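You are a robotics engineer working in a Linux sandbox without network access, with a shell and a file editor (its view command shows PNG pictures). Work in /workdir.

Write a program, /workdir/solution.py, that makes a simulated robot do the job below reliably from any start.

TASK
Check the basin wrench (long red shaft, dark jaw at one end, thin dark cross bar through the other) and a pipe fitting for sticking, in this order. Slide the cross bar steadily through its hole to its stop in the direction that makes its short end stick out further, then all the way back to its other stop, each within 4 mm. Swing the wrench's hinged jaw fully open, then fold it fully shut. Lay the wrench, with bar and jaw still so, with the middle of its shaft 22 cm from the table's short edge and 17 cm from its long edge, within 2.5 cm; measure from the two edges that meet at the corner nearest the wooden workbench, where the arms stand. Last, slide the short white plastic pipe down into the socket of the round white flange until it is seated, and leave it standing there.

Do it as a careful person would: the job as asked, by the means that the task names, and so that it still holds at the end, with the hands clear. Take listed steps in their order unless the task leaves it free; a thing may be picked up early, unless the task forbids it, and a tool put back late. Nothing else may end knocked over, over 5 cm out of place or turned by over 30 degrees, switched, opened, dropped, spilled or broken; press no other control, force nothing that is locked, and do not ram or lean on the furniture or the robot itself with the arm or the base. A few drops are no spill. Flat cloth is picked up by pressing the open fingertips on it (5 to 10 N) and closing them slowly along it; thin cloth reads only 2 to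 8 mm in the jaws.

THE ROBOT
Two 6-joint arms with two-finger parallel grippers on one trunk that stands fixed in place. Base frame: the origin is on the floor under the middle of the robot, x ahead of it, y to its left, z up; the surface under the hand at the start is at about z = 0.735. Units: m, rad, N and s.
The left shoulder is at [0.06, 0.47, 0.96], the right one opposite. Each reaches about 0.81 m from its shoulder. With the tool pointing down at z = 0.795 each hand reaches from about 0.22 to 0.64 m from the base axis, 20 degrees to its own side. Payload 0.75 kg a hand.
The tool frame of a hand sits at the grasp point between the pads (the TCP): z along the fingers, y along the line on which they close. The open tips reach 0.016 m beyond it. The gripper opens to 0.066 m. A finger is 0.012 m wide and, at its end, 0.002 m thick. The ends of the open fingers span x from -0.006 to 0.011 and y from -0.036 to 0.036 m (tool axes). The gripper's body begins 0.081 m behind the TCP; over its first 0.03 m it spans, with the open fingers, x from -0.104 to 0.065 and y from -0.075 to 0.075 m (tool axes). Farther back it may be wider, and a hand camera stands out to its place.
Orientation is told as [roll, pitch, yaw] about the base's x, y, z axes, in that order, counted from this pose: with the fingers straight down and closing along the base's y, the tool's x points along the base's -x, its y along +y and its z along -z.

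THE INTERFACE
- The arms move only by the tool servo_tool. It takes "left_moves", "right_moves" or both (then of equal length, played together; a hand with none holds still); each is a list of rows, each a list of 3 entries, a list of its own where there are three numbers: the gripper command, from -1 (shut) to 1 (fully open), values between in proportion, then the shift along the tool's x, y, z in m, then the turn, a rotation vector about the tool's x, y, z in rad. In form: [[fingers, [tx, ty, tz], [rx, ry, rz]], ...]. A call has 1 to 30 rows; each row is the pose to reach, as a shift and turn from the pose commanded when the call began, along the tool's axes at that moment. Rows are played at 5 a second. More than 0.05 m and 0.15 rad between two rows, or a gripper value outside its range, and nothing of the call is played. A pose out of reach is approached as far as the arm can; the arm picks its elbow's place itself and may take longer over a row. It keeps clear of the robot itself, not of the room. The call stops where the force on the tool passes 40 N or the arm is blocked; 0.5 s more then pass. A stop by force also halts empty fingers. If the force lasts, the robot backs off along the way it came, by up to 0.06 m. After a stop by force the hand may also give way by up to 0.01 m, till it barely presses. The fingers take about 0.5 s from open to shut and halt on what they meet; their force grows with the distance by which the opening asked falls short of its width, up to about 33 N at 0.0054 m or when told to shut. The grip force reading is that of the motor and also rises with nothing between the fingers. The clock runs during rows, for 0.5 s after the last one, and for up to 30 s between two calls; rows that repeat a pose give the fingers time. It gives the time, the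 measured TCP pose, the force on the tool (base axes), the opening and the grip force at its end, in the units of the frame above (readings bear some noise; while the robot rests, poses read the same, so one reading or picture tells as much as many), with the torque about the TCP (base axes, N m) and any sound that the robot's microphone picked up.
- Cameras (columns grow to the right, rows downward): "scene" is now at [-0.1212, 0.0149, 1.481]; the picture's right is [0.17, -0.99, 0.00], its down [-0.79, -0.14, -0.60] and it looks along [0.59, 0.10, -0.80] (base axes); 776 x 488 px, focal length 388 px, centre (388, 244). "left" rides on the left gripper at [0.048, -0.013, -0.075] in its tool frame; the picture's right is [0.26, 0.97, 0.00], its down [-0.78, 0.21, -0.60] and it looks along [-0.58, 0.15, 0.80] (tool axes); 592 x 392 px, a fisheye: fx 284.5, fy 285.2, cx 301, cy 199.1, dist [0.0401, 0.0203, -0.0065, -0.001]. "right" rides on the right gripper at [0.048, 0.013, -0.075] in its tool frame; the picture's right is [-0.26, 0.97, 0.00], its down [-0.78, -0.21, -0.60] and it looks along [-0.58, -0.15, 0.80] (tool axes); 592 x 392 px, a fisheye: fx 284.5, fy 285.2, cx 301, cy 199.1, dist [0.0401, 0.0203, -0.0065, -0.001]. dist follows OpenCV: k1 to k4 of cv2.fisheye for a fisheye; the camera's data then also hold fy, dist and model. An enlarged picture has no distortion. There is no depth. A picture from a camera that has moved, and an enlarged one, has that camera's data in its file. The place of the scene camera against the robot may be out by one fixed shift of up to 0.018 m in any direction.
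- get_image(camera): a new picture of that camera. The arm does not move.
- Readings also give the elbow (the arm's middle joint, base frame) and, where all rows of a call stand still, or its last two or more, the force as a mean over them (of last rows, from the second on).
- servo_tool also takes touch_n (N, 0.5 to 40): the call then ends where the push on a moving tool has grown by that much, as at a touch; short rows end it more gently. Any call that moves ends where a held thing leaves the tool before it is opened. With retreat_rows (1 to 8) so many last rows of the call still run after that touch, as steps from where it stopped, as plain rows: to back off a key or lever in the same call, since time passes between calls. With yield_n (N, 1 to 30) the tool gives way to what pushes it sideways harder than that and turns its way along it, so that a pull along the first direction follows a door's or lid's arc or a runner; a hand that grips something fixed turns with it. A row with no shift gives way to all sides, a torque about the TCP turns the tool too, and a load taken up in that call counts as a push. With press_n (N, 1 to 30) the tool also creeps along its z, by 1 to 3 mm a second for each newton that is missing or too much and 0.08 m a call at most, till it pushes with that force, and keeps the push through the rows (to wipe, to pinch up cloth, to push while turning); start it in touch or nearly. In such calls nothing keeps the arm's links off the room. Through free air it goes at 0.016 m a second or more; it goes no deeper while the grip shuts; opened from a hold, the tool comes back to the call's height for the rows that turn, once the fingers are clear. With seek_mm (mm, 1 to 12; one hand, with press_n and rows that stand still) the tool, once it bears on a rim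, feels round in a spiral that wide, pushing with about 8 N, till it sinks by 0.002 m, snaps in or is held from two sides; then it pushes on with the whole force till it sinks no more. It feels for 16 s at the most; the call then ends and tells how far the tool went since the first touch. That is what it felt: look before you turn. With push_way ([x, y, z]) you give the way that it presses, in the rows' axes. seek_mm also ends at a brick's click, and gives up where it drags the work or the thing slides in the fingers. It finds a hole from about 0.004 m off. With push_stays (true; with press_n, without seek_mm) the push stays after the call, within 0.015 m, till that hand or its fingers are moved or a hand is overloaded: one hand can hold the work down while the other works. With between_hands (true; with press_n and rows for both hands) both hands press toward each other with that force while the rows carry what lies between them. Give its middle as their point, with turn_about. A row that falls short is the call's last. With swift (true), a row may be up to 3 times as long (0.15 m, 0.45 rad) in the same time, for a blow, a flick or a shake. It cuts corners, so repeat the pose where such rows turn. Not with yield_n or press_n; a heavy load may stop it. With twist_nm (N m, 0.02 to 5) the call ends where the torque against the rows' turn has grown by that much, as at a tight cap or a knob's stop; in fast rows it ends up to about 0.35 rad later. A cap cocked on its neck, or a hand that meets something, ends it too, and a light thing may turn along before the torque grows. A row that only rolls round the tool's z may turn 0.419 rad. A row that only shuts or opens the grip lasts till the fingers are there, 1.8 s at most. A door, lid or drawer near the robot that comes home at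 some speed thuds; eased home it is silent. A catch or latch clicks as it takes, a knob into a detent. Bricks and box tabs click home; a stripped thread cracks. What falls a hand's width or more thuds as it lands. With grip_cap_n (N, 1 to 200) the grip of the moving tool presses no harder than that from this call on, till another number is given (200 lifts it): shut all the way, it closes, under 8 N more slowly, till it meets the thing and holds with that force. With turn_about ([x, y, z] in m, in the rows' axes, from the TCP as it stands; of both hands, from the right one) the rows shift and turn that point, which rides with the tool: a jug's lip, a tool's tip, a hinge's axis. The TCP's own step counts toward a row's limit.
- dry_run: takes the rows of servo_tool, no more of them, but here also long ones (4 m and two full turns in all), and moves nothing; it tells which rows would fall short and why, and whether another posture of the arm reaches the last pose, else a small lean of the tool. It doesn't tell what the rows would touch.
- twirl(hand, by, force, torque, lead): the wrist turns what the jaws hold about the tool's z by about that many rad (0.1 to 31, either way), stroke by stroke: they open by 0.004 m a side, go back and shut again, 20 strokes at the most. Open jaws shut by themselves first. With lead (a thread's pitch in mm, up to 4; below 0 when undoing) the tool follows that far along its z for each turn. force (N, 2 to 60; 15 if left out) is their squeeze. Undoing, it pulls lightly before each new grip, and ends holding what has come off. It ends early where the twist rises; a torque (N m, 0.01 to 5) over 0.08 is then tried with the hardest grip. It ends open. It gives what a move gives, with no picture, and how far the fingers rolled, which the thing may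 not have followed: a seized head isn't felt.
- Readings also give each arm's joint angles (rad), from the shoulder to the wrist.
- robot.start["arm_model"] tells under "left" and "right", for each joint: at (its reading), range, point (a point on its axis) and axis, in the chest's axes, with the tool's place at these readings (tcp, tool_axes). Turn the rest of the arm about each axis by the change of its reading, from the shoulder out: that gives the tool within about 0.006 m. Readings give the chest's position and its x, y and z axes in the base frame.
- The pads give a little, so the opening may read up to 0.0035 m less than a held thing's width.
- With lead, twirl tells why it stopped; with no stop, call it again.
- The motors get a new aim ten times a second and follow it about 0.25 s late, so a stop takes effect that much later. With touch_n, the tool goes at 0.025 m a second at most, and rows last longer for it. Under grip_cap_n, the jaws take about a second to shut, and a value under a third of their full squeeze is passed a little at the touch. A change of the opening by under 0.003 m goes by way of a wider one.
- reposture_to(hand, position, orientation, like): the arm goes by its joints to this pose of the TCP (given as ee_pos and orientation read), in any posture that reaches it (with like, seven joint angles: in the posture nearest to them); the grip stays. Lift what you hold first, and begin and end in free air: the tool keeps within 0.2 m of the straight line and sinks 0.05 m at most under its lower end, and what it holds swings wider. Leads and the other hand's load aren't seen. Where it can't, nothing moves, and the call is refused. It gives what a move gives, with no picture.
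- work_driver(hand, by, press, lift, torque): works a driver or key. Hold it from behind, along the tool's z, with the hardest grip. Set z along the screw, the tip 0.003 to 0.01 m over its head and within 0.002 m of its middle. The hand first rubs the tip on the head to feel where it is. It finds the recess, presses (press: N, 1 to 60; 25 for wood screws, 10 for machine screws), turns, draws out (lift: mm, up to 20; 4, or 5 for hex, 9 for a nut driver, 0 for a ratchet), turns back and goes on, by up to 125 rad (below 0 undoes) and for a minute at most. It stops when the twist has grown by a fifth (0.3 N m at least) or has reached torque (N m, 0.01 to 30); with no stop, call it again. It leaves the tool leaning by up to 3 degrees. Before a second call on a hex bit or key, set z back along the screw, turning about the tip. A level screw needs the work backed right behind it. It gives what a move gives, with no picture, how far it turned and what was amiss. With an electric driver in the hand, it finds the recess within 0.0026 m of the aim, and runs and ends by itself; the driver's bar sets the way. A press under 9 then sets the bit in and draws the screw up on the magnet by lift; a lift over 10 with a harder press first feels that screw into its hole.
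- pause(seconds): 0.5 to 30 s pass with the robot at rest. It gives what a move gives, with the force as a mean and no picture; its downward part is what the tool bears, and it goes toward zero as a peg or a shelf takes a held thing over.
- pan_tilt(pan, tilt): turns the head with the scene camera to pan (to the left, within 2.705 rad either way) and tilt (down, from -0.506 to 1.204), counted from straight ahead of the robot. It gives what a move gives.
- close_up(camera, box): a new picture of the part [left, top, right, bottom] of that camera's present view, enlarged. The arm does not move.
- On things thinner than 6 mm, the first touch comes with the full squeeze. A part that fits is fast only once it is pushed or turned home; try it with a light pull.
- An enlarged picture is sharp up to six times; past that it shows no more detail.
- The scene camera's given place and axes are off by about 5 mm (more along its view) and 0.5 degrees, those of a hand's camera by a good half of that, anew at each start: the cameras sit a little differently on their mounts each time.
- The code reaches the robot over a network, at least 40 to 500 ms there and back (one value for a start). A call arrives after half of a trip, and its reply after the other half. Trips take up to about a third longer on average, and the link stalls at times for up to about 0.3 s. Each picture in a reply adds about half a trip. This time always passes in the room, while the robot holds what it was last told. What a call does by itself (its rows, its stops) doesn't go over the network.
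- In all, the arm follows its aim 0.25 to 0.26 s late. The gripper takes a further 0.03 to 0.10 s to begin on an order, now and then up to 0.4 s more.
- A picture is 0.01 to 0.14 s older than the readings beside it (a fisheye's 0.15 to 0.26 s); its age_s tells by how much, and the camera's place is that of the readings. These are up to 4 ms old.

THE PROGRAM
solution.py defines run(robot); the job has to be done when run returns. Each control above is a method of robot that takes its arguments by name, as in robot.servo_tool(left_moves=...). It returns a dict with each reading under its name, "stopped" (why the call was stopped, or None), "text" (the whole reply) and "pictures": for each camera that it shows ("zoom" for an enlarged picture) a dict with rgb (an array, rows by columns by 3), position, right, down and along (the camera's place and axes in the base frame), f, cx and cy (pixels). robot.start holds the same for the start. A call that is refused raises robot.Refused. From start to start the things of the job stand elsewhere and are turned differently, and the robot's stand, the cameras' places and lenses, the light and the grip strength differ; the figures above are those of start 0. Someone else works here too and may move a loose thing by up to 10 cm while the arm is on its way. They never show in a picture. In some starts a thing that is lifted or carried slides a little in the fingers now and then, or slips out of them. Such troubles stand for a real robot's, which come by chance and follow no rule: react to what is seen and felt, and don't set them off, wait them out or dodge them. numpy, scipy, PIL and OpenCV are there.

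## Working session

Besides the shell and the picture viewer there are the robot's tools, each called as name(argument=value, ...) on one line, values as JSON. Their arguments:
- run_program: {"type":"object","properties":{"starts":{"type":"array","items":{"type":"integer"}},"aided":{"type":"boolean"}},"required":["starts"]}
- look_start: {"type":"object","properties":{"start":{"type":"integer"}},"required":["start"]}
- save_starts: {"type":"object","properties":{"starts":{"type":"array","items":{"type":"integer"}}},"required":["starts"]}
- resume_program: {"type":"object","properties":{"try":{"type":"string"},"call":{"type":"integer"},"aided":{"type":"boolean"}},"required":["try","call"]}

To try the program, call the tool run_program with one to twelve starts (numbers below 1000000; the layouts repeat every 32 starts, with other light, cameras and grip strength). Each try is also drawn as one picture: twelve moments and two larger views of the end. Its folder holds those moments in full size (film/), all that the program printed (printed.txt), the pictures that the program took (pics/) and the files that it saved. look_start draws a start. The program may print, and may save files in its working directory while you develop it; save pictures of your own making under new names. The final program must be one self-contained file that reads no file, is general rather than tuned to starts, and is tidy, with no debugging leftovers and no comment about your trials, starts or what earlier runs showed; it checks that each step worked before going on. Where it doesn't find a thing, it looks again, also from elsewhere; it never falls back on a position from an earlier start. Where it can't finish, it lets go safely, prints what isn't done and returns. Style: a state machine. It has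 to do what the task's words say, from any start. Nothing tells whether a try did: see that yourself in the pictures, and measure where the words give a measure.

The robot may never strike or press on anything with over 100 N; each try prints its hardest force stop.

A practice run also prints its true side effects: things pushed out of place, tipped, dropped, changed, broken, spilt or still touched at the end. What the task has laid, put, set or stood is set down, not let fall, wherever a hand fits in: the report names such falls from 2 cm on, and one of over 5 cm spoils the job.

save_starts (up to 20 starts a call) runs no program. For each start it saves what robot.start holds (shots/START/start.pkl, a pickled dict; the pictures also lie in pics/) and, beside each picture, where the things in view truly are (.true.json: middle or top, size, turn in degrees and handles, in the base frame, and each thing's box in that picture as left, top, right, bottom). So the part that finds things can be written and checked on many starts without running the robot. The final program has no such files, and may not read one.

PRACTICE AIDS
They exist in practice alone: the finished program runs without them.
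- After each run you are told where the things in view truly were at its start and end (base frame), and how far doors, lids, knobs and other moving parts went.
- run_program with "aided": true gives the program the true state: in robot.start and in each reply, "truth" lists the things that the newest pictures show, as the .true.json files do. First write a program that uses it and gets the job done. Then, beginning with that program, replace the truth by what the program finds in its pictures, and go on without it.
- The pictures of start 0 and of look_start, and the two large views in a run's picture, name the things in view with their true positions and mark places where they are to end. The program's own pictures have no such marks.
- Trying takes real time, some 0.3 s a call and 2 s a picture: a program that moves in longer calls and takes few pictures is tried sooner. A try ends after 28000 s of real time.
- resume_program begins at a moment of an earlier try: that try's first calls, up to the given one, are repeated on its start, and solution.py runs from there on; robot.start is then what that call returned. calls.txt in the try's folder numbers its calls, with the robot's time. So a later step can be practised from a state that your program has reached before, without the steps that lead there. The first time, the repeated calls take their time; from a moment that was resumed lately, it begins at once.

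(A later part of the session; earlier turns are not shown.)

View /workdir/runs/060_start330/film.png

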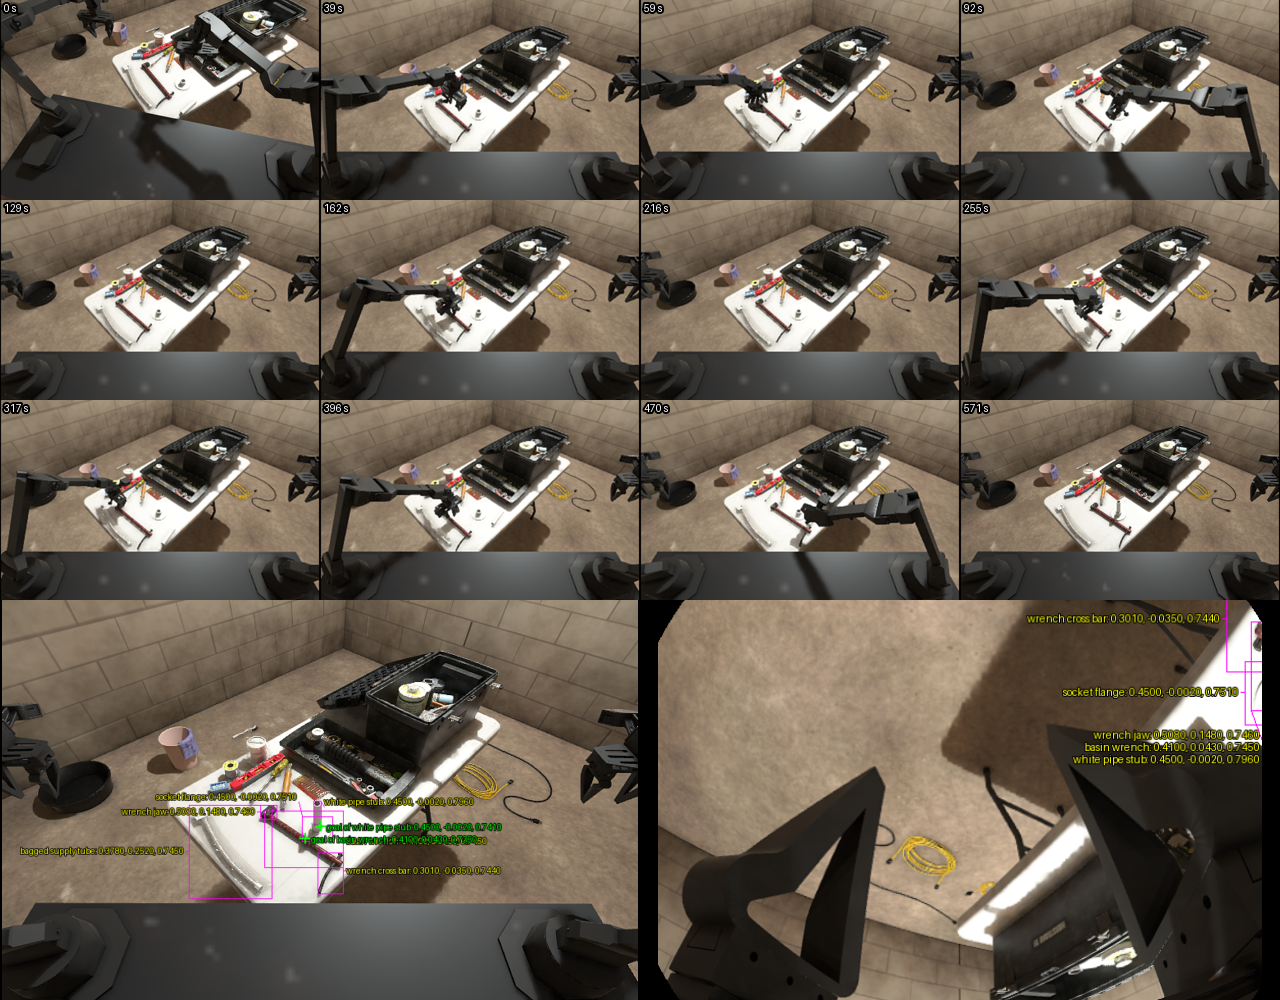

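run_program(starts=[332,333,334,335,336,337,338,339,340,341,342,343])

```text
start 332: the program ran to its end; ended at 411 s after 185 calls; force stops 0; side effects: none; picture: runs/061_start332/film.png
truly, at the start (base frame, m): wrench cross bar middle [0.241, 0.063, 0.744], slid to 0.008 (shut 0.0, open 0.03); wrench jaw middle [0.46, 0.229, 0.746], turned to 0.2 degrees (shut 0.0, open 60.0); basin wrench middle [0.352, 0.134, 0.745], turned 46.0 degrees; white pipe stub middle [0.351, -0.069, 0.746], turned 53.0 degrees; socket flange middle [0.501, -0.068, 0.751], turned -131.0 degrees; bagged supply tube middle [0.379, 0.251, 0.745], turned 43.0 degrees; large roller wheel middle [0.537, 0.104, 0.747], turned to 0.7 degrees (shut 0.0, open 360.0); rubber eraser block middle [0.552, -0.177, 0.747], turned 35.0 degrees; brad box middle [0.604, 0.317, 0.746], turned 108.0 degrees; square key middle [0.58, -0.175, 0.742], turned -56.0 degrees; midget wrench pouch middle [0.622, 0.021, 0.738], turned 44.0 degrees; carpenter pencil middle [0.604, -0.139, 0.741], turned 27.0 degrees; rubber stopper middle [0.574, -0.202, 0.746], turned 45.0 degrees; steel coupler middle [0.604, -0.177, 0.744], turned 45.0 degrees; spline roller middle [0.625, 0.099, 0.747], turned -3.0 degrees; rubber washer middle [0.623, -0.156, 0.74], turned 45.0 degrees
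truly, at the end (base frame, m): wrench cross bar middle [0.286, 0.046, 0.744], slid to 0.0001 (shut 0.0, open 0.03); wrench jaw middle [0.563, 0.05, 0.746], turned to -0.0 degrees (shut 0.0, open 60.0); basin wrench middle [0.42, 0.034, 0.745], turned 12.0 degrees; white pipe stub middle [0.501, -0.066, 0.796], turned -78.0 degrees; socket flange middle [0.501, -0.067, 0.751], turned -132.0 degrees; bagged supply tube middle [0.379, 0.251, 0.745], turned 43.0 degrees
truly, parts that move: wrench cross bar slides from 0 (shut) to 30 (open) mm: 8 at the start, -0 to 30 on the way, 0.1 at the end; wrench jaw turns from 0 (shut) to 60 (open) degrees: 0.2 at the start, -0 to 60 on the way, -0 at the end; large roller wheel turns from 0 (shut) to 360 (open) degrees: 0.7 at the start, 0.7 to 0.7 on the way, 0.7 at the end; small roller wheel turns from 0 (shut) to 360 (open) degrees: 0.4 at the start, 0.4 to 0.4 on the way, 0.4 at the end; left tool box latch turns from 0 (shut) to 100 (open) degrees: 84 at the start, 84 to 84 on the way, 84 at the end
Trouble: the basin wrench is not where it was
The job is done.

start 333: the program ran to its end; ended at 385 s after 156 calls; force stops 0; side effects: none; picture: runs/061_start333/film.png
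truly, at the start (base frame, m): wrench cross bar middle [0.231, 0.023, 0.744], slid to 0.008 (shut 0.0, open 0.03); wrench jaw middle [0.45, 0.19, 0.746], turned to 0.2 degrees (shut 0.0, open 60.0); basin wrench middle [0.342, 0.094, 0.745], turned 46.0 degrees; white pipe stub middle [0.438, -0.064, 0.746], turned -138.0 degrees; socket flange middle [0.438, 0.071, 0.751], turned 30.0 degrees; bagged supply tube middle [0.344, 0.286, 0.745], turned 43.0 degrees; brad box middle [0.569, 0.353, 0.746], turned 108.0 degrees; large roller wheel middle [0.501, 0.14, 0.747], turned to 0.7 degrees (shut 0.0, open 360.0); rubber eraser block middle [0.517, -0.142, 0.747], turned 35.0 degrees; solder spool middle [0.645, 0.325, 0.756], turned 5.0 degrees; square key middle [0.544, -0.14, 0.742], turned -56.0 degrees; spline roller middle [0.59, 0.135, 0.747], turned -3.0 degrees; rubber stopper middle [0.539, -0.167, 0.746], turned 45.0 degrees; torpedo level middle [0.647, 0.234, 0.747], turned 136.0 degrees; brass slug middle [0.565, -0.121, 0.741], turned 45.0 degrees; carpenter pencil middle [0.569, -0.104, 0.741], turned 27.0 degrees
truly, at the end (base frame, m): wrench cross bar middle [0.349, -0.058, 0.744], slid to 0.0 (shut 0.0, open 0.03); wrench jaw middle [0.376, 0.217, 0.746], turned to 0.1 degrees (shut 0.0, open 60.0); basin wrench middle [0.376, 0.073, 0.745], turned 95.0 degrees; white pipe stub middle [0.442, 0.072, 0.796], turned 151.0 degrees; socket flange middle [0.441, 0.071, 0.751], turned 29.0 degrees; bagged supply tube middle [0.344, 0.286, 0.745], turned 43.0 degrees; left tool box latch middle [0.701, -0.408, 0.924], turned to 84.0 degrees (shut 0.0, open 100.0); brad box middle [0.569, 0.353, 0.746], turned 108.0 degrees
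truly, parts that move: wrench cross bar slides from 0 (shut) to 30 (open) mm: 8 at the start, -0 to 30 on the way, 0 at the end; wrench jaw turns from 0 (shut) to 60 (open) degrees: 0.2 at the start, -0 to 60 on the way, 0.1 at the end; large roller wheel turns from 0 (shut) to 360 (open) degrees: 0.7 at the start, 0.7 to 0.7 on the way, 0.7 at the end; left tool box latch turns from 0 (shut) to 100 (open) degrees: 84 at the start, 84 to 84 on the way, 84 at the end; small roller wheel turns from 0 (shut) to 360 (open) degrees: 0.4 at the start, 0.4 to 0.4 on the way, 0.4 at the end
The job is done.

start 334: the program ran to its end; ended at 466 s after 217 calls; force stops 0; side effects: none; picture: runs/061_start334/film.png
truly, at the start (base frame, m): wrench cross bar middle [0.267, 0.042, 0.744], slid to 0.008 (shut 0.0, open 0.03); wrench jaw middle [0.486, 0.209, 0.746], turned to 0.2 degrees (shut 0.0, open 60.0); basin wrench middle [0.378, 0.114, 0.745], turned 46.0 degrees; white pipe stub middle [0.325, -0.073, 0.746], turned 134.0 degrees; socket flange middle [0.449, 0.015, 0.751], turned 45.0 degrees; bagged supply tube middle [0.379, 0.251, 0.745], turned 43.0 degrees; large roller wheel middle [0.537, 0.104, 0.747], turned to 0.7 degrees (shut 0.0, open 360.0); brad box middle [0.604, 0.318, 0.746], turned 108.0 degrees; rubber stopper middle [0.574, -0.202, 0.746], turned 45.0 degrees; midget wrench pouch middle [0.622, 0.021, 0.738], turned 44.0 degrees; steel coupler middle [0.604, -0.176, 0.744], turned 45.0 degrees; large socket middle [0.637, -0.143, 0.748], turned 45.0 degrees; spline roller middle [0.625, 0.1, 0.747], turned -3.0 degrees; solder spool middle [0.681, 0.29, 0.756], turned 5.0 degrees; torpedo level middle [0.683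, 0.199, 0.747], turned 136.0 degrees
truly, at the end (base frame, m): wrench cross bar middle [0.315, -0.049, 0.744], slid to 0.0003 (shut 0.0, open 0.03); wrench jaw middle [0.503, 0.154, 0.746], turned to 0.5 degrees (shut 0.0, open 60.0); basin wrench middle [0.416, 0.039, 0.745], turned 58.0 degrees; folding table top [0.778, -0.141, 0.735], turned -45.0 degrees; white pipe stub middle [0.47, 0.002, 0.796], turned 102.0 degrees; socket flange middle [0.47, 0.002, 0.751], turned 45.0 degrees; bagged supply tube middle [0.379, 0.251, 0.745], turned 43.0 degrees
truly, parts that move: wrench cross bar slides from 0 (shut) to 30 (open) mm: 8 at the start, -0 to 30 on the way, 0.3 at the end; wrench jaw turns from 0 (shut) to 60 (open) degrees: 0.2 at the start, 0 to 60 on the way, 0.5 at the end; large roller wheel turns from 0 (shut) to 360 (open) degrees: 0.7 at the start, 0.7 to 0.7 on the way, 0.7 at the end; small roller wheel turns from 0 (shut) to 360 (open) degrees: 0.4 at the start, 0.4 to 0.4 on the way, 0.4 at the end; left tool box latch turns from 0 (shut) to 100 (open) degrees: 84 at the start, 84 to 84 on the way, 84 at the end
The job is done.

start 335: the program ran to its end; ended at 420 s after 178 calls; force stops 0; side effects: none; picture: runs/061_start335/film.png
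truly, at the start (base frame, m): wrench cross bar middle [0.239, 0.049, 0.744], slid to 0.008 (shut 0.0, open 0.03); wrench jaw middle [0.458, 0.216, 0.746], turned to 0.2 degrees (shut 0.0, open 60.0); basin wrench middle [0.35, 0.121, 0.745], turned 46.0 degrees; white pipe stub middle [0.301, -0.054, 0.746], turned -72.0 degrees; socket flange middle [0.512, -0.052, 0.751], turned 42.0 degrees; bagged supply tube middle [0.379, 0.251, 0.745], turned 43.0 degrees; rubber eraser block middle [0.552, -0.177, 0.747], turned 35.0 degrees; large roller wheel middle [0.537, 0.104, 0.747], turned to 0.7 degrees (shut 0.0, open 360.0); brad box middle [0.604, 0.318, 0.746], turned 108.0 degrees; square key middle [0.58, -0.175, 0.742], turned -56.0 degrees; rubber stopper middle [0.574, -0.202, 0.746], turned 45.0 degrees; carpenter pencil middle [0.604, -0.139, 0.741], turned 27.0 degrees; brass slug middle [0.6, -0.156, 0.741], turned 45.0 degrees; steel coupler middle [0.604, -0.176, 0.744], turned 45.0 degrees; midget wrench pouch middle [0.622, 0.021, 0.738], turned 44.0 degrees; rubber washer middle [0.623, -0.155, 0.74], turned 45.0 degrees
truly, at the end (base frame, m): wrench cross bar middle [0.402, -0.092, 0.744], slid to 0.0 (shut 0.0, open 0.03); wrench jaw middle [0.413, 0.184, 0.746], turned to -0.0 degrees (shut 0.0, open 60.0); basin wrench middle [0.422, 0.04, 0.745], turned 98.0 degrees; folding table top [0.778, -0.141, 0.735], turned -45.0 degrees; white pipe stub middle [0.511, -0.051, 0.796], turned 95.0 degrees; socket flange middle [0.511, -0.051, 0.751], turned 41.0 degrees; bagged supply tube middle [0.379, 0.251, 0.745], turned 43.0 degrees
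truly, parts that move: wrench cross bar slides from 0 (shut) to 30 (open) mm: 8 at the start, -0 to 30 on the way, 0 at the end; wrench jaw turns from 0 (shut) to 60 (open) degrees: 0.2 at the start, -0 to 60 on the way, -0 at the end; large roller wheel turns from 0 (shut) to 360 (open) degrees: 0.7 at the start, 0.7 to 0.7 on the way, 0.7 at the end; small roller wheel turns from 0 (shut) to 360 (open) degrees: 0.4 at the start, 0.4 to 0.4 on the way, 0.4 at the end; left tool box latch turns from 0 (shut) to 100 (open) degrees: 84 at the start, 84 to 84 on the way, 84 at the end
The job is done.

start 336: the program ran to its end; ended at 368 s after 174 calls; force stops 0; side effects: none; picture: runs/061_start336/film.png
truly, at the start (base frame, m): wrench cross bar middle [0.298, 0.01, 0.744], slid to 0.008 (shut 0.0, open 0.03); wrench jaw middle [0.517, 0.176, 0.746], turned to 0.2 degrees (shut 0.0, open 60.0); basin wrench middle [0.409, 0.081, 0.745], turned 46.0 degrees; white pipe stub middle [0.456, -0.153, 0.746], turned 33.0 degrees; socket flange middle [0.453, -0.008, 0.751], turned -24.0 degrees; bagged supply tube middle [0.379, 0.251, 0.745], turned 43.0 degrees; brad box middle [0.604, 0.318, 0.746], turned 108.0 degrees; rubber eraser block middle [0.552, -0.177, 0.747], turned 35.0 degrees; large roller wheel middle [0.537, 0.104, 0.747], turned to 0.7 degrees (shut 0.0, open 360.0); square key middle [0.58, -0.175, 0.742], turned -56.0 degrees; rubber stopper middle [0.574, -0.202, 0.746], turned 45.0 degrees; brass slug middle [0.6, -0.156, 0.741], turned 45.0 degrees; carpenter pencil middle [0.604, -0.139, 0.741], turned 27.0 degrees; steel coupler middle [0.604, -0.176, 0.744], turned 45.0 degrees; solder spool middle [0.681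, 0.29, 0.756], turned 5.0 degrees; rubber washer middle [0.623, -0.155, 0.74], turned 45.0 degrees
truly, at the end (base frame, m): wrench cross bar middle [0.306, -0.037, 0.744], slid to 0.0002 (shut 0.0, open 0.03); wrench jaw middle [0.509, 0.151, 0.746], turned to -0.0 degrees (shut 0.0, open 60.0); basin wrench middle [0.413, 0.043, 0.745], turned 54.0 degrees; folding table top [0.778, -0.141, 0.735], turned -45.0 degrees; white pipe stub middle [0.457, -0.006, 0.796], turned -20.0 degrees; socket flange middle [0.457, -0.006, 0.751], turned -24.0 degrees; bagged supply tube middle [0.379, 0.251, 0.745], turned 43.0 degrees
truly, parts that move: wrench cross bar slides from 0 (shut) to 30 (open) mm: 8 at the start, -0 to 30 on the way, 0.2 at the end; wrench jaw turns from 0 (shut) to 60 (open) degrees: 0.2 at the start, -0 to 60 on the way, -0 at the end; large roller wheel turns from 0 (shut) to 360 (open) degrees: 0.7 at the start, 0.7 to 0.7 on the way, 0.7 at the end; small roller wheel turns from 0 (shut) to 360 (open) degrees: 0.4 at the start, 0.4 to 0.4 on the way, 0.4 at the end
The job is done.

start 337: the program ran to its end; ended at 408 s after 181 calls; force stops 0; side effects: none; picture: runs/061_start337/film.png
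truly, at the start (base frame, m): wrench cross bar middle [0.246, -0.012, 0.744], slid to 0.008 (shut 0.0, open 0.03); wrench jaw middle [0.465, 0.155, 0.746], turned to 0.2 degrees (shut 0.0, open 60.0); basin wrench middle [0.357, 0.06, 0.745], turned 46.0 degrees; white pipe stub middle [0.39, -0.124, 0.746], turned 102.0 degrees; socket flange middle [0.447, 0.02, 0.751], turned 87.0 degrees; bagged supply tube middle [0.379, 0.251, 0.745], turned 43.0 degrees; brad box middle [0.604, 0.317, 0.746], turned 108.0 degrees; rubber eraser block middle [0.552, -0.177, 0.747], turned 35.0 degrees; large roller wheel middle [0.537, 0.104, 0.747], turned to 0.7 degrees (shut 0.0, open 360.0); square key middle [0.58, -0.175, 0.742], turned -56.0 degrees; rubber stopper middle [0.574, -0.202, 0.746], turned 45.0 degrees; brass slug middle [0.6, -0.157, 0.741], turned 45.0 degrees; carpenter pencil middle [0.604, -0.139, 0.741], turned 27.0 degrees; solder spool middle [0.681, 0.29, 0.756], turned 5.0 degrees; steel coupler middle [0.604, -0.177, 0.744], turned 45.0 degrees; rubber washer middle [0.623, -0.156, 0.74], turned 45.0 degrees
truly, at the end (base frame, m): wrench cross bar middle [0.306, -0.034, 0.744], slid to 0.0003 (shut 0.0, open 0.03); wrench jaw middle [0.509, 0.154, 0.746], turned to -0.0 degrees (shut 0.0, open 60.0); basin wrench middle [0.413, 0.046, 0.745], turned 54.0 degrees; white pipe stub middle [0.464, 0.012, 0.796], turned -73.0 degrees; socket flange middle [0.464, 0.012, 0.751], turned 88.0 degrees; bagged supply tube middle [0.379, 0.251, 0.745], turned 43.0 degrees
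truly, parts that move: wrench cross bar slides from 0 (shut) to 30 (open) mm: 8 at the start, -0 to 30 on the way, 0.3 at the end; wrench jaw turns from 0 (shut) to 60 (open) degrees: 0.2 at the start, 0 to 60 on the way, -0 at the end; large roller wheel turns from 0 (shut) to 360 (open) degrees: 0.7 at the start, 0.7 to 0.7 on the way, 0.7 at the end; small roller wheel turns from 0 (shut) to 360 (open) degrees: 0.4 at the start, 0.4 to 0.4 on the way, 0.4 at the end; left tool box latch turns from 0 (shut) to 100 (open) degrees: 84 at the start, 84 to 84 on the way, 84 at the end
The job is done.

start 338: the program ran to its end; ended at 424 s after 176 calls; force stops 0; side effects: none; picture: runs/061_start338/film.png
truly, at the start (base frame, m): wrench cross bar middle [0.338, -0.007, 0.744], slid to 0.008 (shut 0.0, open 0.03); wrench jaw middle [0.557, 0.159, 0.746], turned to 0.2 degrees (shut 0.0, open 60.0); basin wrench middle [0.449, 0.064, 0.745], turned 46.0 degrees; white pipe stub middle [0.394, -0.111, 0.746], turned -172.0 degrees; socket flange middle [0.491, -0.04, 0.751], turned 133.0 degrees; bagged supply tube middle [0.379, 0.251, 0.745], turned 43.0 degrees; large roller wheel middle [0.537, 0.104, 0.747], turned to 0.7 degrees (shut 0.0, open 360.0); brad box middle [0.604, 0.317, 0.746], turned 108.0 degrees; spline roller middle [0.625, 0.099, 0.747], turned -3.0 degrees; rubber eraser block middle [0.552, -0.177, 0.747], turned 35.0 degrees; square key middle [0.58, -0.175, 0.742], turned -56.0 degrees; rubber stopper middle [0.574, -0.202, 0.746], turned 45.0 degrees; solder spool middle [0.681, 0.29, 0.756], turned 5.0 degrees; torpedo level middle [0.683, 0.198, 0.747], turned 136.0 degrees; brass slug middle [0.6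, -0.157, 0.741], turned 45.0 degrees; carpenter pencil middle [0.604, -0.139, 0.741], turned 27.0 degrees
truly, at the end (base frame, m): wrench cross bar middle [0.321, -0.055, 0.744], slid to 0.0001 (shut 0.0, open 0.03); wrench jaw middle [0.497, 0.158, 0.746], turned to 0.0 degrees (shut 0.0, open 60.0); basin wrench middle [0.416, 0.039, 0.745], turned 61.0 degrees; white pipe stub middle [0.491, -0.042, 0.796], turned 106.0 degrees; socket flange middle [0.491, -0.042, 0.751], turned 134.0 degrees; bagged supply tube middle [0.379, 0.251, 0.745], turned 43.0 degrees
truly, parts that move: wrench cross bar slides from 0 (shut) to 30 (open) mm: 8 at the start, -0 to 30 on the way, 0.1 at the end; wrench jaw turns from 0 (shut) to 60 (open) degrees: 0.2 at the start, -0 to 60 on the way, 0 at the end; large roller wheel turns from 0 (shut) to 360 (open) degrees: 0.7 at the start, 0.7 to 0.7 on the way, 0.7 at the end; small roller wheel turns from 0 (shut) to 360 (open) degrees: 0.4 at the start, 0.4 to 0.4 on the way, 0.4 at the end; left tool box latch turns from 0 (shut) to 100 (open) degrees: 84 at the start, 84 to 84 on the way, 84 at the end
The job is done.

start 339: the program ran to its end; ended at 614 s after 268 calls; force stops 0; side effects: none; picture: runs/061_start339/film.png
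truly, at the start (base frame, m): wrench cross bar middle [0.304, 0.068, 0.744], slid to 0.008 (shut 0.0, open 0.03); wrench jaw middle [0.523, 0.234, 0.746], turned to 0.2 degrees (shut 0.0, open 60.0); basin wrench middle [0.415, 0.139, 0.745], turned 46.0 degrees; white pipe stub middle [0.384, -0.049, 0.746], turned -117.0 degrees; socket flange middle [0.511, 0.027, 0.751], turned -45.0 degrees; bagged supply tube middle [0.379, 0.251, 0.745], turned 43.0 degrees; large roller wheel middle [0.537, 0.104, 0.747], turned to 0.7 degrees (shut 0.0, open 360.0); rubber eraser block middle [0.552, -0.177, 0.747], turned 35.0 degrees; brad box middle [0.604, 0.318, 0.746], turned 108.0 degrees; square key middle [0.58, -0.175, 0.742], turned -56.0 degrees; rubber stopper middle [0.574, -0.202, 0.746], turned 45.0 degrees; carpenter pencil middle [0.604, -0.139, 0.741], turned 27.0 degrees; midget wrench pouch middle [0.622, 0.021, 0.738], turned 44.0 degrees; steel coupler middle [0.604, -0.176, 0.744], turned 45.0 degrees; rubber washer middle [0.623, -0.155, 0.74], turned 45.0 degrees; large socket middle [0.637, -0.143, 0.748], turned 45.0 degrees
truly, at the end (base frame, m): wrench cross bar middle [0.442, -0.089, 0.744], slid to 0.0006 (shut 0.0, open 0.03); wrench jaw middle [0.356, 0.174, 0.746], turned to 0.1 degrees (shut 0.0, open 60.0); basin wrench middle [0.414, 0.041, 0.745], turned 119.0 degrees; white pipe stub middle [0.512, 0.025, 0.796], turned -96.0 degrees; socket flange middle [0.512, 0.025, 0.751], turned -46.0 degrees; bagged supply tube middle [0.376, 0.255, 0.745], turned 41.0 degrees
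truly, parts that move: wrench cross bar slides from 0 (shut) to 30 (open) mm: 8 at the start, -0 to 30 on the way, 0.6 at the end; wrench jaw turns from 0 (shut) to 60 (open) degrees: 0.2 at the start, 0 to 60 on the way, 0.1 at the end; large roller wheel turns from 0 (shut) to 360 (open) degrees: 0.7 at the start, 0.7 to 0.7 on the way, 0.7 at the end; small roller wheel turns from 0 (shut) to 360 (open) degrees: 0.4 at the start, 0.4 to 0.4 on the way, 0.4 at the end
The job is done.

start 340: the program ran to its end; ended at 474 s after 208 calls; force stops 0; side effects: none; picture: runs/061_start340/film.png
truly, at the start (base frame, m): wrench cross bar middle [0.305, 0.009, 0.744], slid to 0.008 (shut 0.0, open 0.03); wrench jaw middle [0.524, 0.176, 0.746], turned to 0.2 degrees (shut 0.0, open 60.0); basin wrench middle [0.415, 0.08, 0.745], turned 46.0 degrees; white pipe stub middle [0.396, -0.102, 0.746], turned 132.0 degrees; socket flange middle [0.476, -0.046, 0.751], turned -156.0 degrees; bagged supply tube middle [0.379, 0.251, 0.745], turned 43.0 degrees; large roller wheel middle [0.537, 0.104, 0.747], turned to 0.7 degrees (shut 0.0, open 360.0); rubber eraser block middle [0.552, -0.177, 0.747], turned 35.0 degrees; square key middle [0.58, -0.175, 0.742], turned -56.0 degrees; rubber stopper middle [0.574, -0.202, 0.746], turned 45.0 degrees; carpenter pencil middle [0.604, -0.139, 0.741], turned 27.0 degrees; brass slug middle [0.6, -0.157, 0.741], turned 45.0 degrees; steel coupler middle [0.604, -0.177, 0.744], turned 45.0 degrees; brad box middle [0.604, 0.317, 0.746], turned 108.0 degrees; rubber washer middle [0.623, -0.156, 0.74], turned 45.0 degrees; large socket middle [0.636, -0.143, 0.748], turned 45.0 degrees
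truly, at the end (base frame, m): wrench cross bar middle [0.296, -0.031, 0.744], slid to 0.0006 (shut 0.0, open 0.03); wrench jaw middle [0.506, 0.149, 0.746], turned to -0.0 degrees (shut 0.0, open 60.0); basin wrench middle [0.406, 0.045, 0.745], turned 51.0 degrees; folding table top [0.778, -0.141, 0.735], turned -45.0 degrees; white pipe stub middle [0.476, -0.042, 0.796], turned 104.0 degrees; socket flange middle [0.476, -0.042, 0.751], turned -158.0 degrees; bagged supply tube middle [0.379, 0.251, 0.745], turned 43.0 degrees
truly, parts that move: wrench cross bar slides from 0 (shut) to 30 (open) mm: 8 at the start, -0 to 30 on the way, 0.6 at the end; wrench jaw turns from 0 (shut) to 60 (open) degrees: 0.2 at the start, -0 to 60 on the way, -0 at the end; large roller wheel turns from 0 (shut) to 360 (open) degrees: 0.7 at the start, 0.7 to 0.7 on the way, 0.7 at the end; small roller wheel turns from 0 (shut) to 360 (open) degrees: 0.4 at the start, 0.4 to 0.4 on the way, 0.4 at the end; left tool box latch turns from 0 (shut) to 100 (open) degrees: 84 at the start, 84 to 84 on the way, 84 at the end
Trouble: the basin wrench is not where it was
The job is done.

start 341: the program ran to its end; ended at 643 s after 240 calls; force stops 0; side effects: none; picture: runs/061_start341/film.png
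truly, at the start (base frame, m): wrench cross bar middle [0.278, 0.013, 0.744], slid to 0.008 (shut 0.0, open 0.03); wrench jaw middle [0.497, 0.18, 0.746], turned to 0.2 degrees (shut 0.0, open 60.0); basin wrench middle [0.388, 0.085, 0.745], turned 46.0 degrees; white pipe stub middle [0.397, -0.049, 0.746], turned -57.0 degrees; socket flange middle [0.472, 0.022, 0.751], turned -38.0 degrees; rubber eraser block middle [0.552, -0.177, 0.747], turned 35.0 degrees; square key middle [0.58, -0.175, 0.742], turned -56.0 degrees; rubber stopper middle [0.574, -0.202, 0.746], turned 45.0 degrees; dark nut middle [0.588, -0.166, 0.741], turned 45.0 degrees; brass slug middle [0.6, -0.157, 0.741], turned 45.0 degrees; carpenter pencil middle [0.604, -0.139, 0.741], turned 27.0 degrees; bagged supply tube middle [0.379, 0.251, 0.745], turned 43.0 degrees; steel coupler middle [0.604, -0.177, 0.744], turned 45.0 degrees; rubber washer middle [0.623, -0.156, 0.74], turned 45.0 degrees; large socket middle [0.636, -0.143, 0.748], turned 45.0 degrees; large roller wheel middle [0.537, 0.104, 0.747], turned to 0.7 degrees (shut 0.0, open 360.0)
truly, at the end (base frame, m): wrench cross bar middle [0.324, -0.051, 0.744], slid to 0.0007 (shut 0.0, open 0.03); wrench jaw middle [0.49, 0.17, 0.746], turned to 0.0 degrees (shut 0.0, open 60.0); basin wrench middle [0.415, 0.047, 0.745], turned 64.0 degrees; folding table top [0.778, -0.141, 0.735], turned -45.0 degrees; white pipe stub middle [0.479, 0.028, 0.796], turned -63.0 degrees; socket flange middle [0.479, 0.028, 0.751], turned -40.0 degrees; bagged supply tube middle [0.379, 0.251, 0.745], turned 43.0 degrees
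truly, parts that move: wrench cross bar slides from 0 (shut) to 30 (open) mm: 8 at the start, -0 to 30 on the way, 0.7 at the end; wrench jaw turns from 0 (shut) to 60 (open) degrees: 0.2 at the start, 0 to 60 on the way, 0 at the end; large roller wheel turns from 0 (shut) to 360 (open) degrees: 0.7 at the start, 0.7 to 0.7 on the way, 0.7 at the end; small roller wheel turns from 0 (shut) to 360 (open) degrees: 0.4 at the start, 0.4 to 0.4 on the way, 0.4 at the end; left tool box latch turns from 0 (shut) to 100 (open) degrees: 84 at the start, 84 to 84 on the way, 84 at the end
Trouble: the basin wrench caught on something
Trouble: the left arm was stopped: stopped in row 1 (left hand): the held thing left the tool; the commanded pose is now the measured one
The job is done.

start 342: the program ran to its end; ended at 474 s after 189 calls; force stops 0; side effects: none; picture: runs/061_start342/film.png
truly, at the start (base frame, m): wrench cross bar middle [0.231, 0.05, 0.744], slid to 0.008 (shut 0.0, open 0.03); wrench jaw middle [0.45, 0.217, 0.746], turned to 0.2 degrees (shut 0.0, open 60.0); basin wrench middle [0.342, 0.121, 0.745], turned 46.0 degrees; white pipe stub middle [0.523, -0.075, 0.746], turned 51.0 degrees; socket flange middle [0.395, -0.008, 0.751], turned 43.0 degrees; bagged supply tube middle [0.379, 0.251, 0.745], turned 43.0 degrees; brad box middle [0.604, 0.318, 0.746], turned 108.0 degrees; large roller wheel middle [0.537, 0.104, 0.747], turned to 0.7 degrees (shut 0.0, open 360.0); solder spool middle [0.681, 0.29, 0.756], turned 5.0 degrees; rubber eraser block middle [0.552, -0.177, 0.747], turned 35.0 degrees; square key middle [0.58, -0.175, 0.742], turned -56.0 degrees; torpedo level middle [0.683, 0.199, 0.747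], turned 136.0 degrees; spline roller middle [0.625, 0.1, 0.747], turned -3.0 degrees; midget wrench pouch middle [0.622, 0.021, 0.738], turned 44.0 degrees; carpenter pencil middle [0.604, -0.139, 0.741], turned 27.0 degrees; rubber stopper middle [0.574, -0.202, 0.746], turned 45.0 degrees
truly, at the end (base frame, m): wrench cross bar middle [0.44, -0.091, 0.744], slid to 0.0 (shut 0.0, open 0.03); wrench jaw middle [0.366, 0.175, 0.746], turned to 0.1 degrees (shut 0.0, open 60.0); basin wrench middle [0.418, 0.04, 0.745], turned 116.0 degrees; folding table top [0.778, -0.141, 0.735], turned -45.0 degrees; white pipe stub middle [0.375, -0.006, 0.796], turned -3.0 degrees; socket flange middle [0.374, -0.006, 0.751], turned 45.0 degrees; bagged supply tube middle [0.379, 0.251, 0.745], turned 43.0 degrees
truly, parts that move: wrench cross bar slides from 0 (shut) to 30 (open) mm: 8 at the start, -0 to 30 on the way, 0 at the end; wrench jaw turns from 0 (shut) to 60 (open) degrees: 0.2 at the start, -0 to 60 on the way, 0.1 at the end; large roller wheel turns from 0 (shut) to 360 (open) degrees: 0.7 at the start, 0.7 to 0.7 on the way, 0.7 at the end; small roller wheel turns from 0 (shut) to 360 (open) degrees: 0.4 at the start, 0.4 to 0.4 on the way, 0.4 at the end
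Trouble: the basin wrench is not where it was
The job is done.

start 343: the program ran to its end; ended at 390 s after 188 calls; force stops 0; side effects: none; picture: runs/061_start343/film.png
truly, at the start (base frame, m): wrench cross bar middle [0.265, -0.001, 0.744], slid to 0.008 (shut 0.0, open 0.03); wrench jaw middle [0.484, 0.166, 0.746], turned to 0.2 degrees (shut 0.0, open 60.0); basin wrench middle [0.376, 0.07, 0.745], turned 46.0 degrees; white pipe stub middle [0.455, -0.091, 0.746], turned -57.0 degrees; socket flange middle [0.511, 0.026, 0.751], turned -45.0 degrees; bagged supply tube middle [0.379, 0.251, 0.745], turned 43.0 degrees; rubber eraser block middle [0.552, -0.177, 0.747], turned 35.0 degrees; square key middle [0.58, -0.175, 0.742], turned -56.0 degrees; rubber stopper middle [0.574, -0.202, 0.746], turned 45.0 degrees; dark nut middle [0.588, -0.166, 0.741], turned 45.0 degrees; brass slug middle [0.6, -0.157, 0.741], turned 45.0 degrees; carpenter pencil middle [0.604, -0.139, 0.741], turned 27.0 degrees; steel coupler middle [0.604, -0.177, 0.744], turned 45.0 degrees; large roller wheel middle [0.537, 0.104, 0.747], turned to 0.7 degrees (shut 0.0, open 360.0); rubber washer middle [0.623, -0.156, 0.74], turned 45.0 degrees; large socket middle [0.636, -0.143, 0.748], turned 45.0 degrees
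truly, at the end (base frame, m): wrench cross bar middle [0.349, -0.076, 0.744], slid to 0.0009 (shut 0.0, open 0.03); wrench jaw middle [0.46, 0.177, 0.746], turned to -0.0 degrees (shut 0.0, open 60.0); basin wrench middle [0.415, 0.04, 0.745], turned 77.0 degrees; folding table top [0.778, -0.141, 0.735], turned -45.0 degrees; white pipe stub middle [0.513, 0.022, 0.796], turned -150.0 degrees; socket flange middle [0.513, 0.022, 0.751], turned -45.0 degrees; bagged supply tube middle [0.379, 0.251, 0.745], turned 43.0 degrees
truly, parts that move: wrench cross bar slides from 0 (shut) to 30 (open) mm: 8 at the start, -0 to 30 on the way, 0.9 at the end; wrench jaw turns from 0 (shut) to 60 (open) degrees: 0.2 at the start, -0 to 60 on the way, -0 at the end; large roller wheel turns from 0 (shut) to 360 (open) degrees: 0.7 at the start, 0.7 to 0.7 on the way, 0.7 at the end; small roller wheel turns from 0 (shut) to 360 (open) degrees: 0.4 at the start, 0.4 to 0.4 on the way, 0.4 at the end
The job is done.
```

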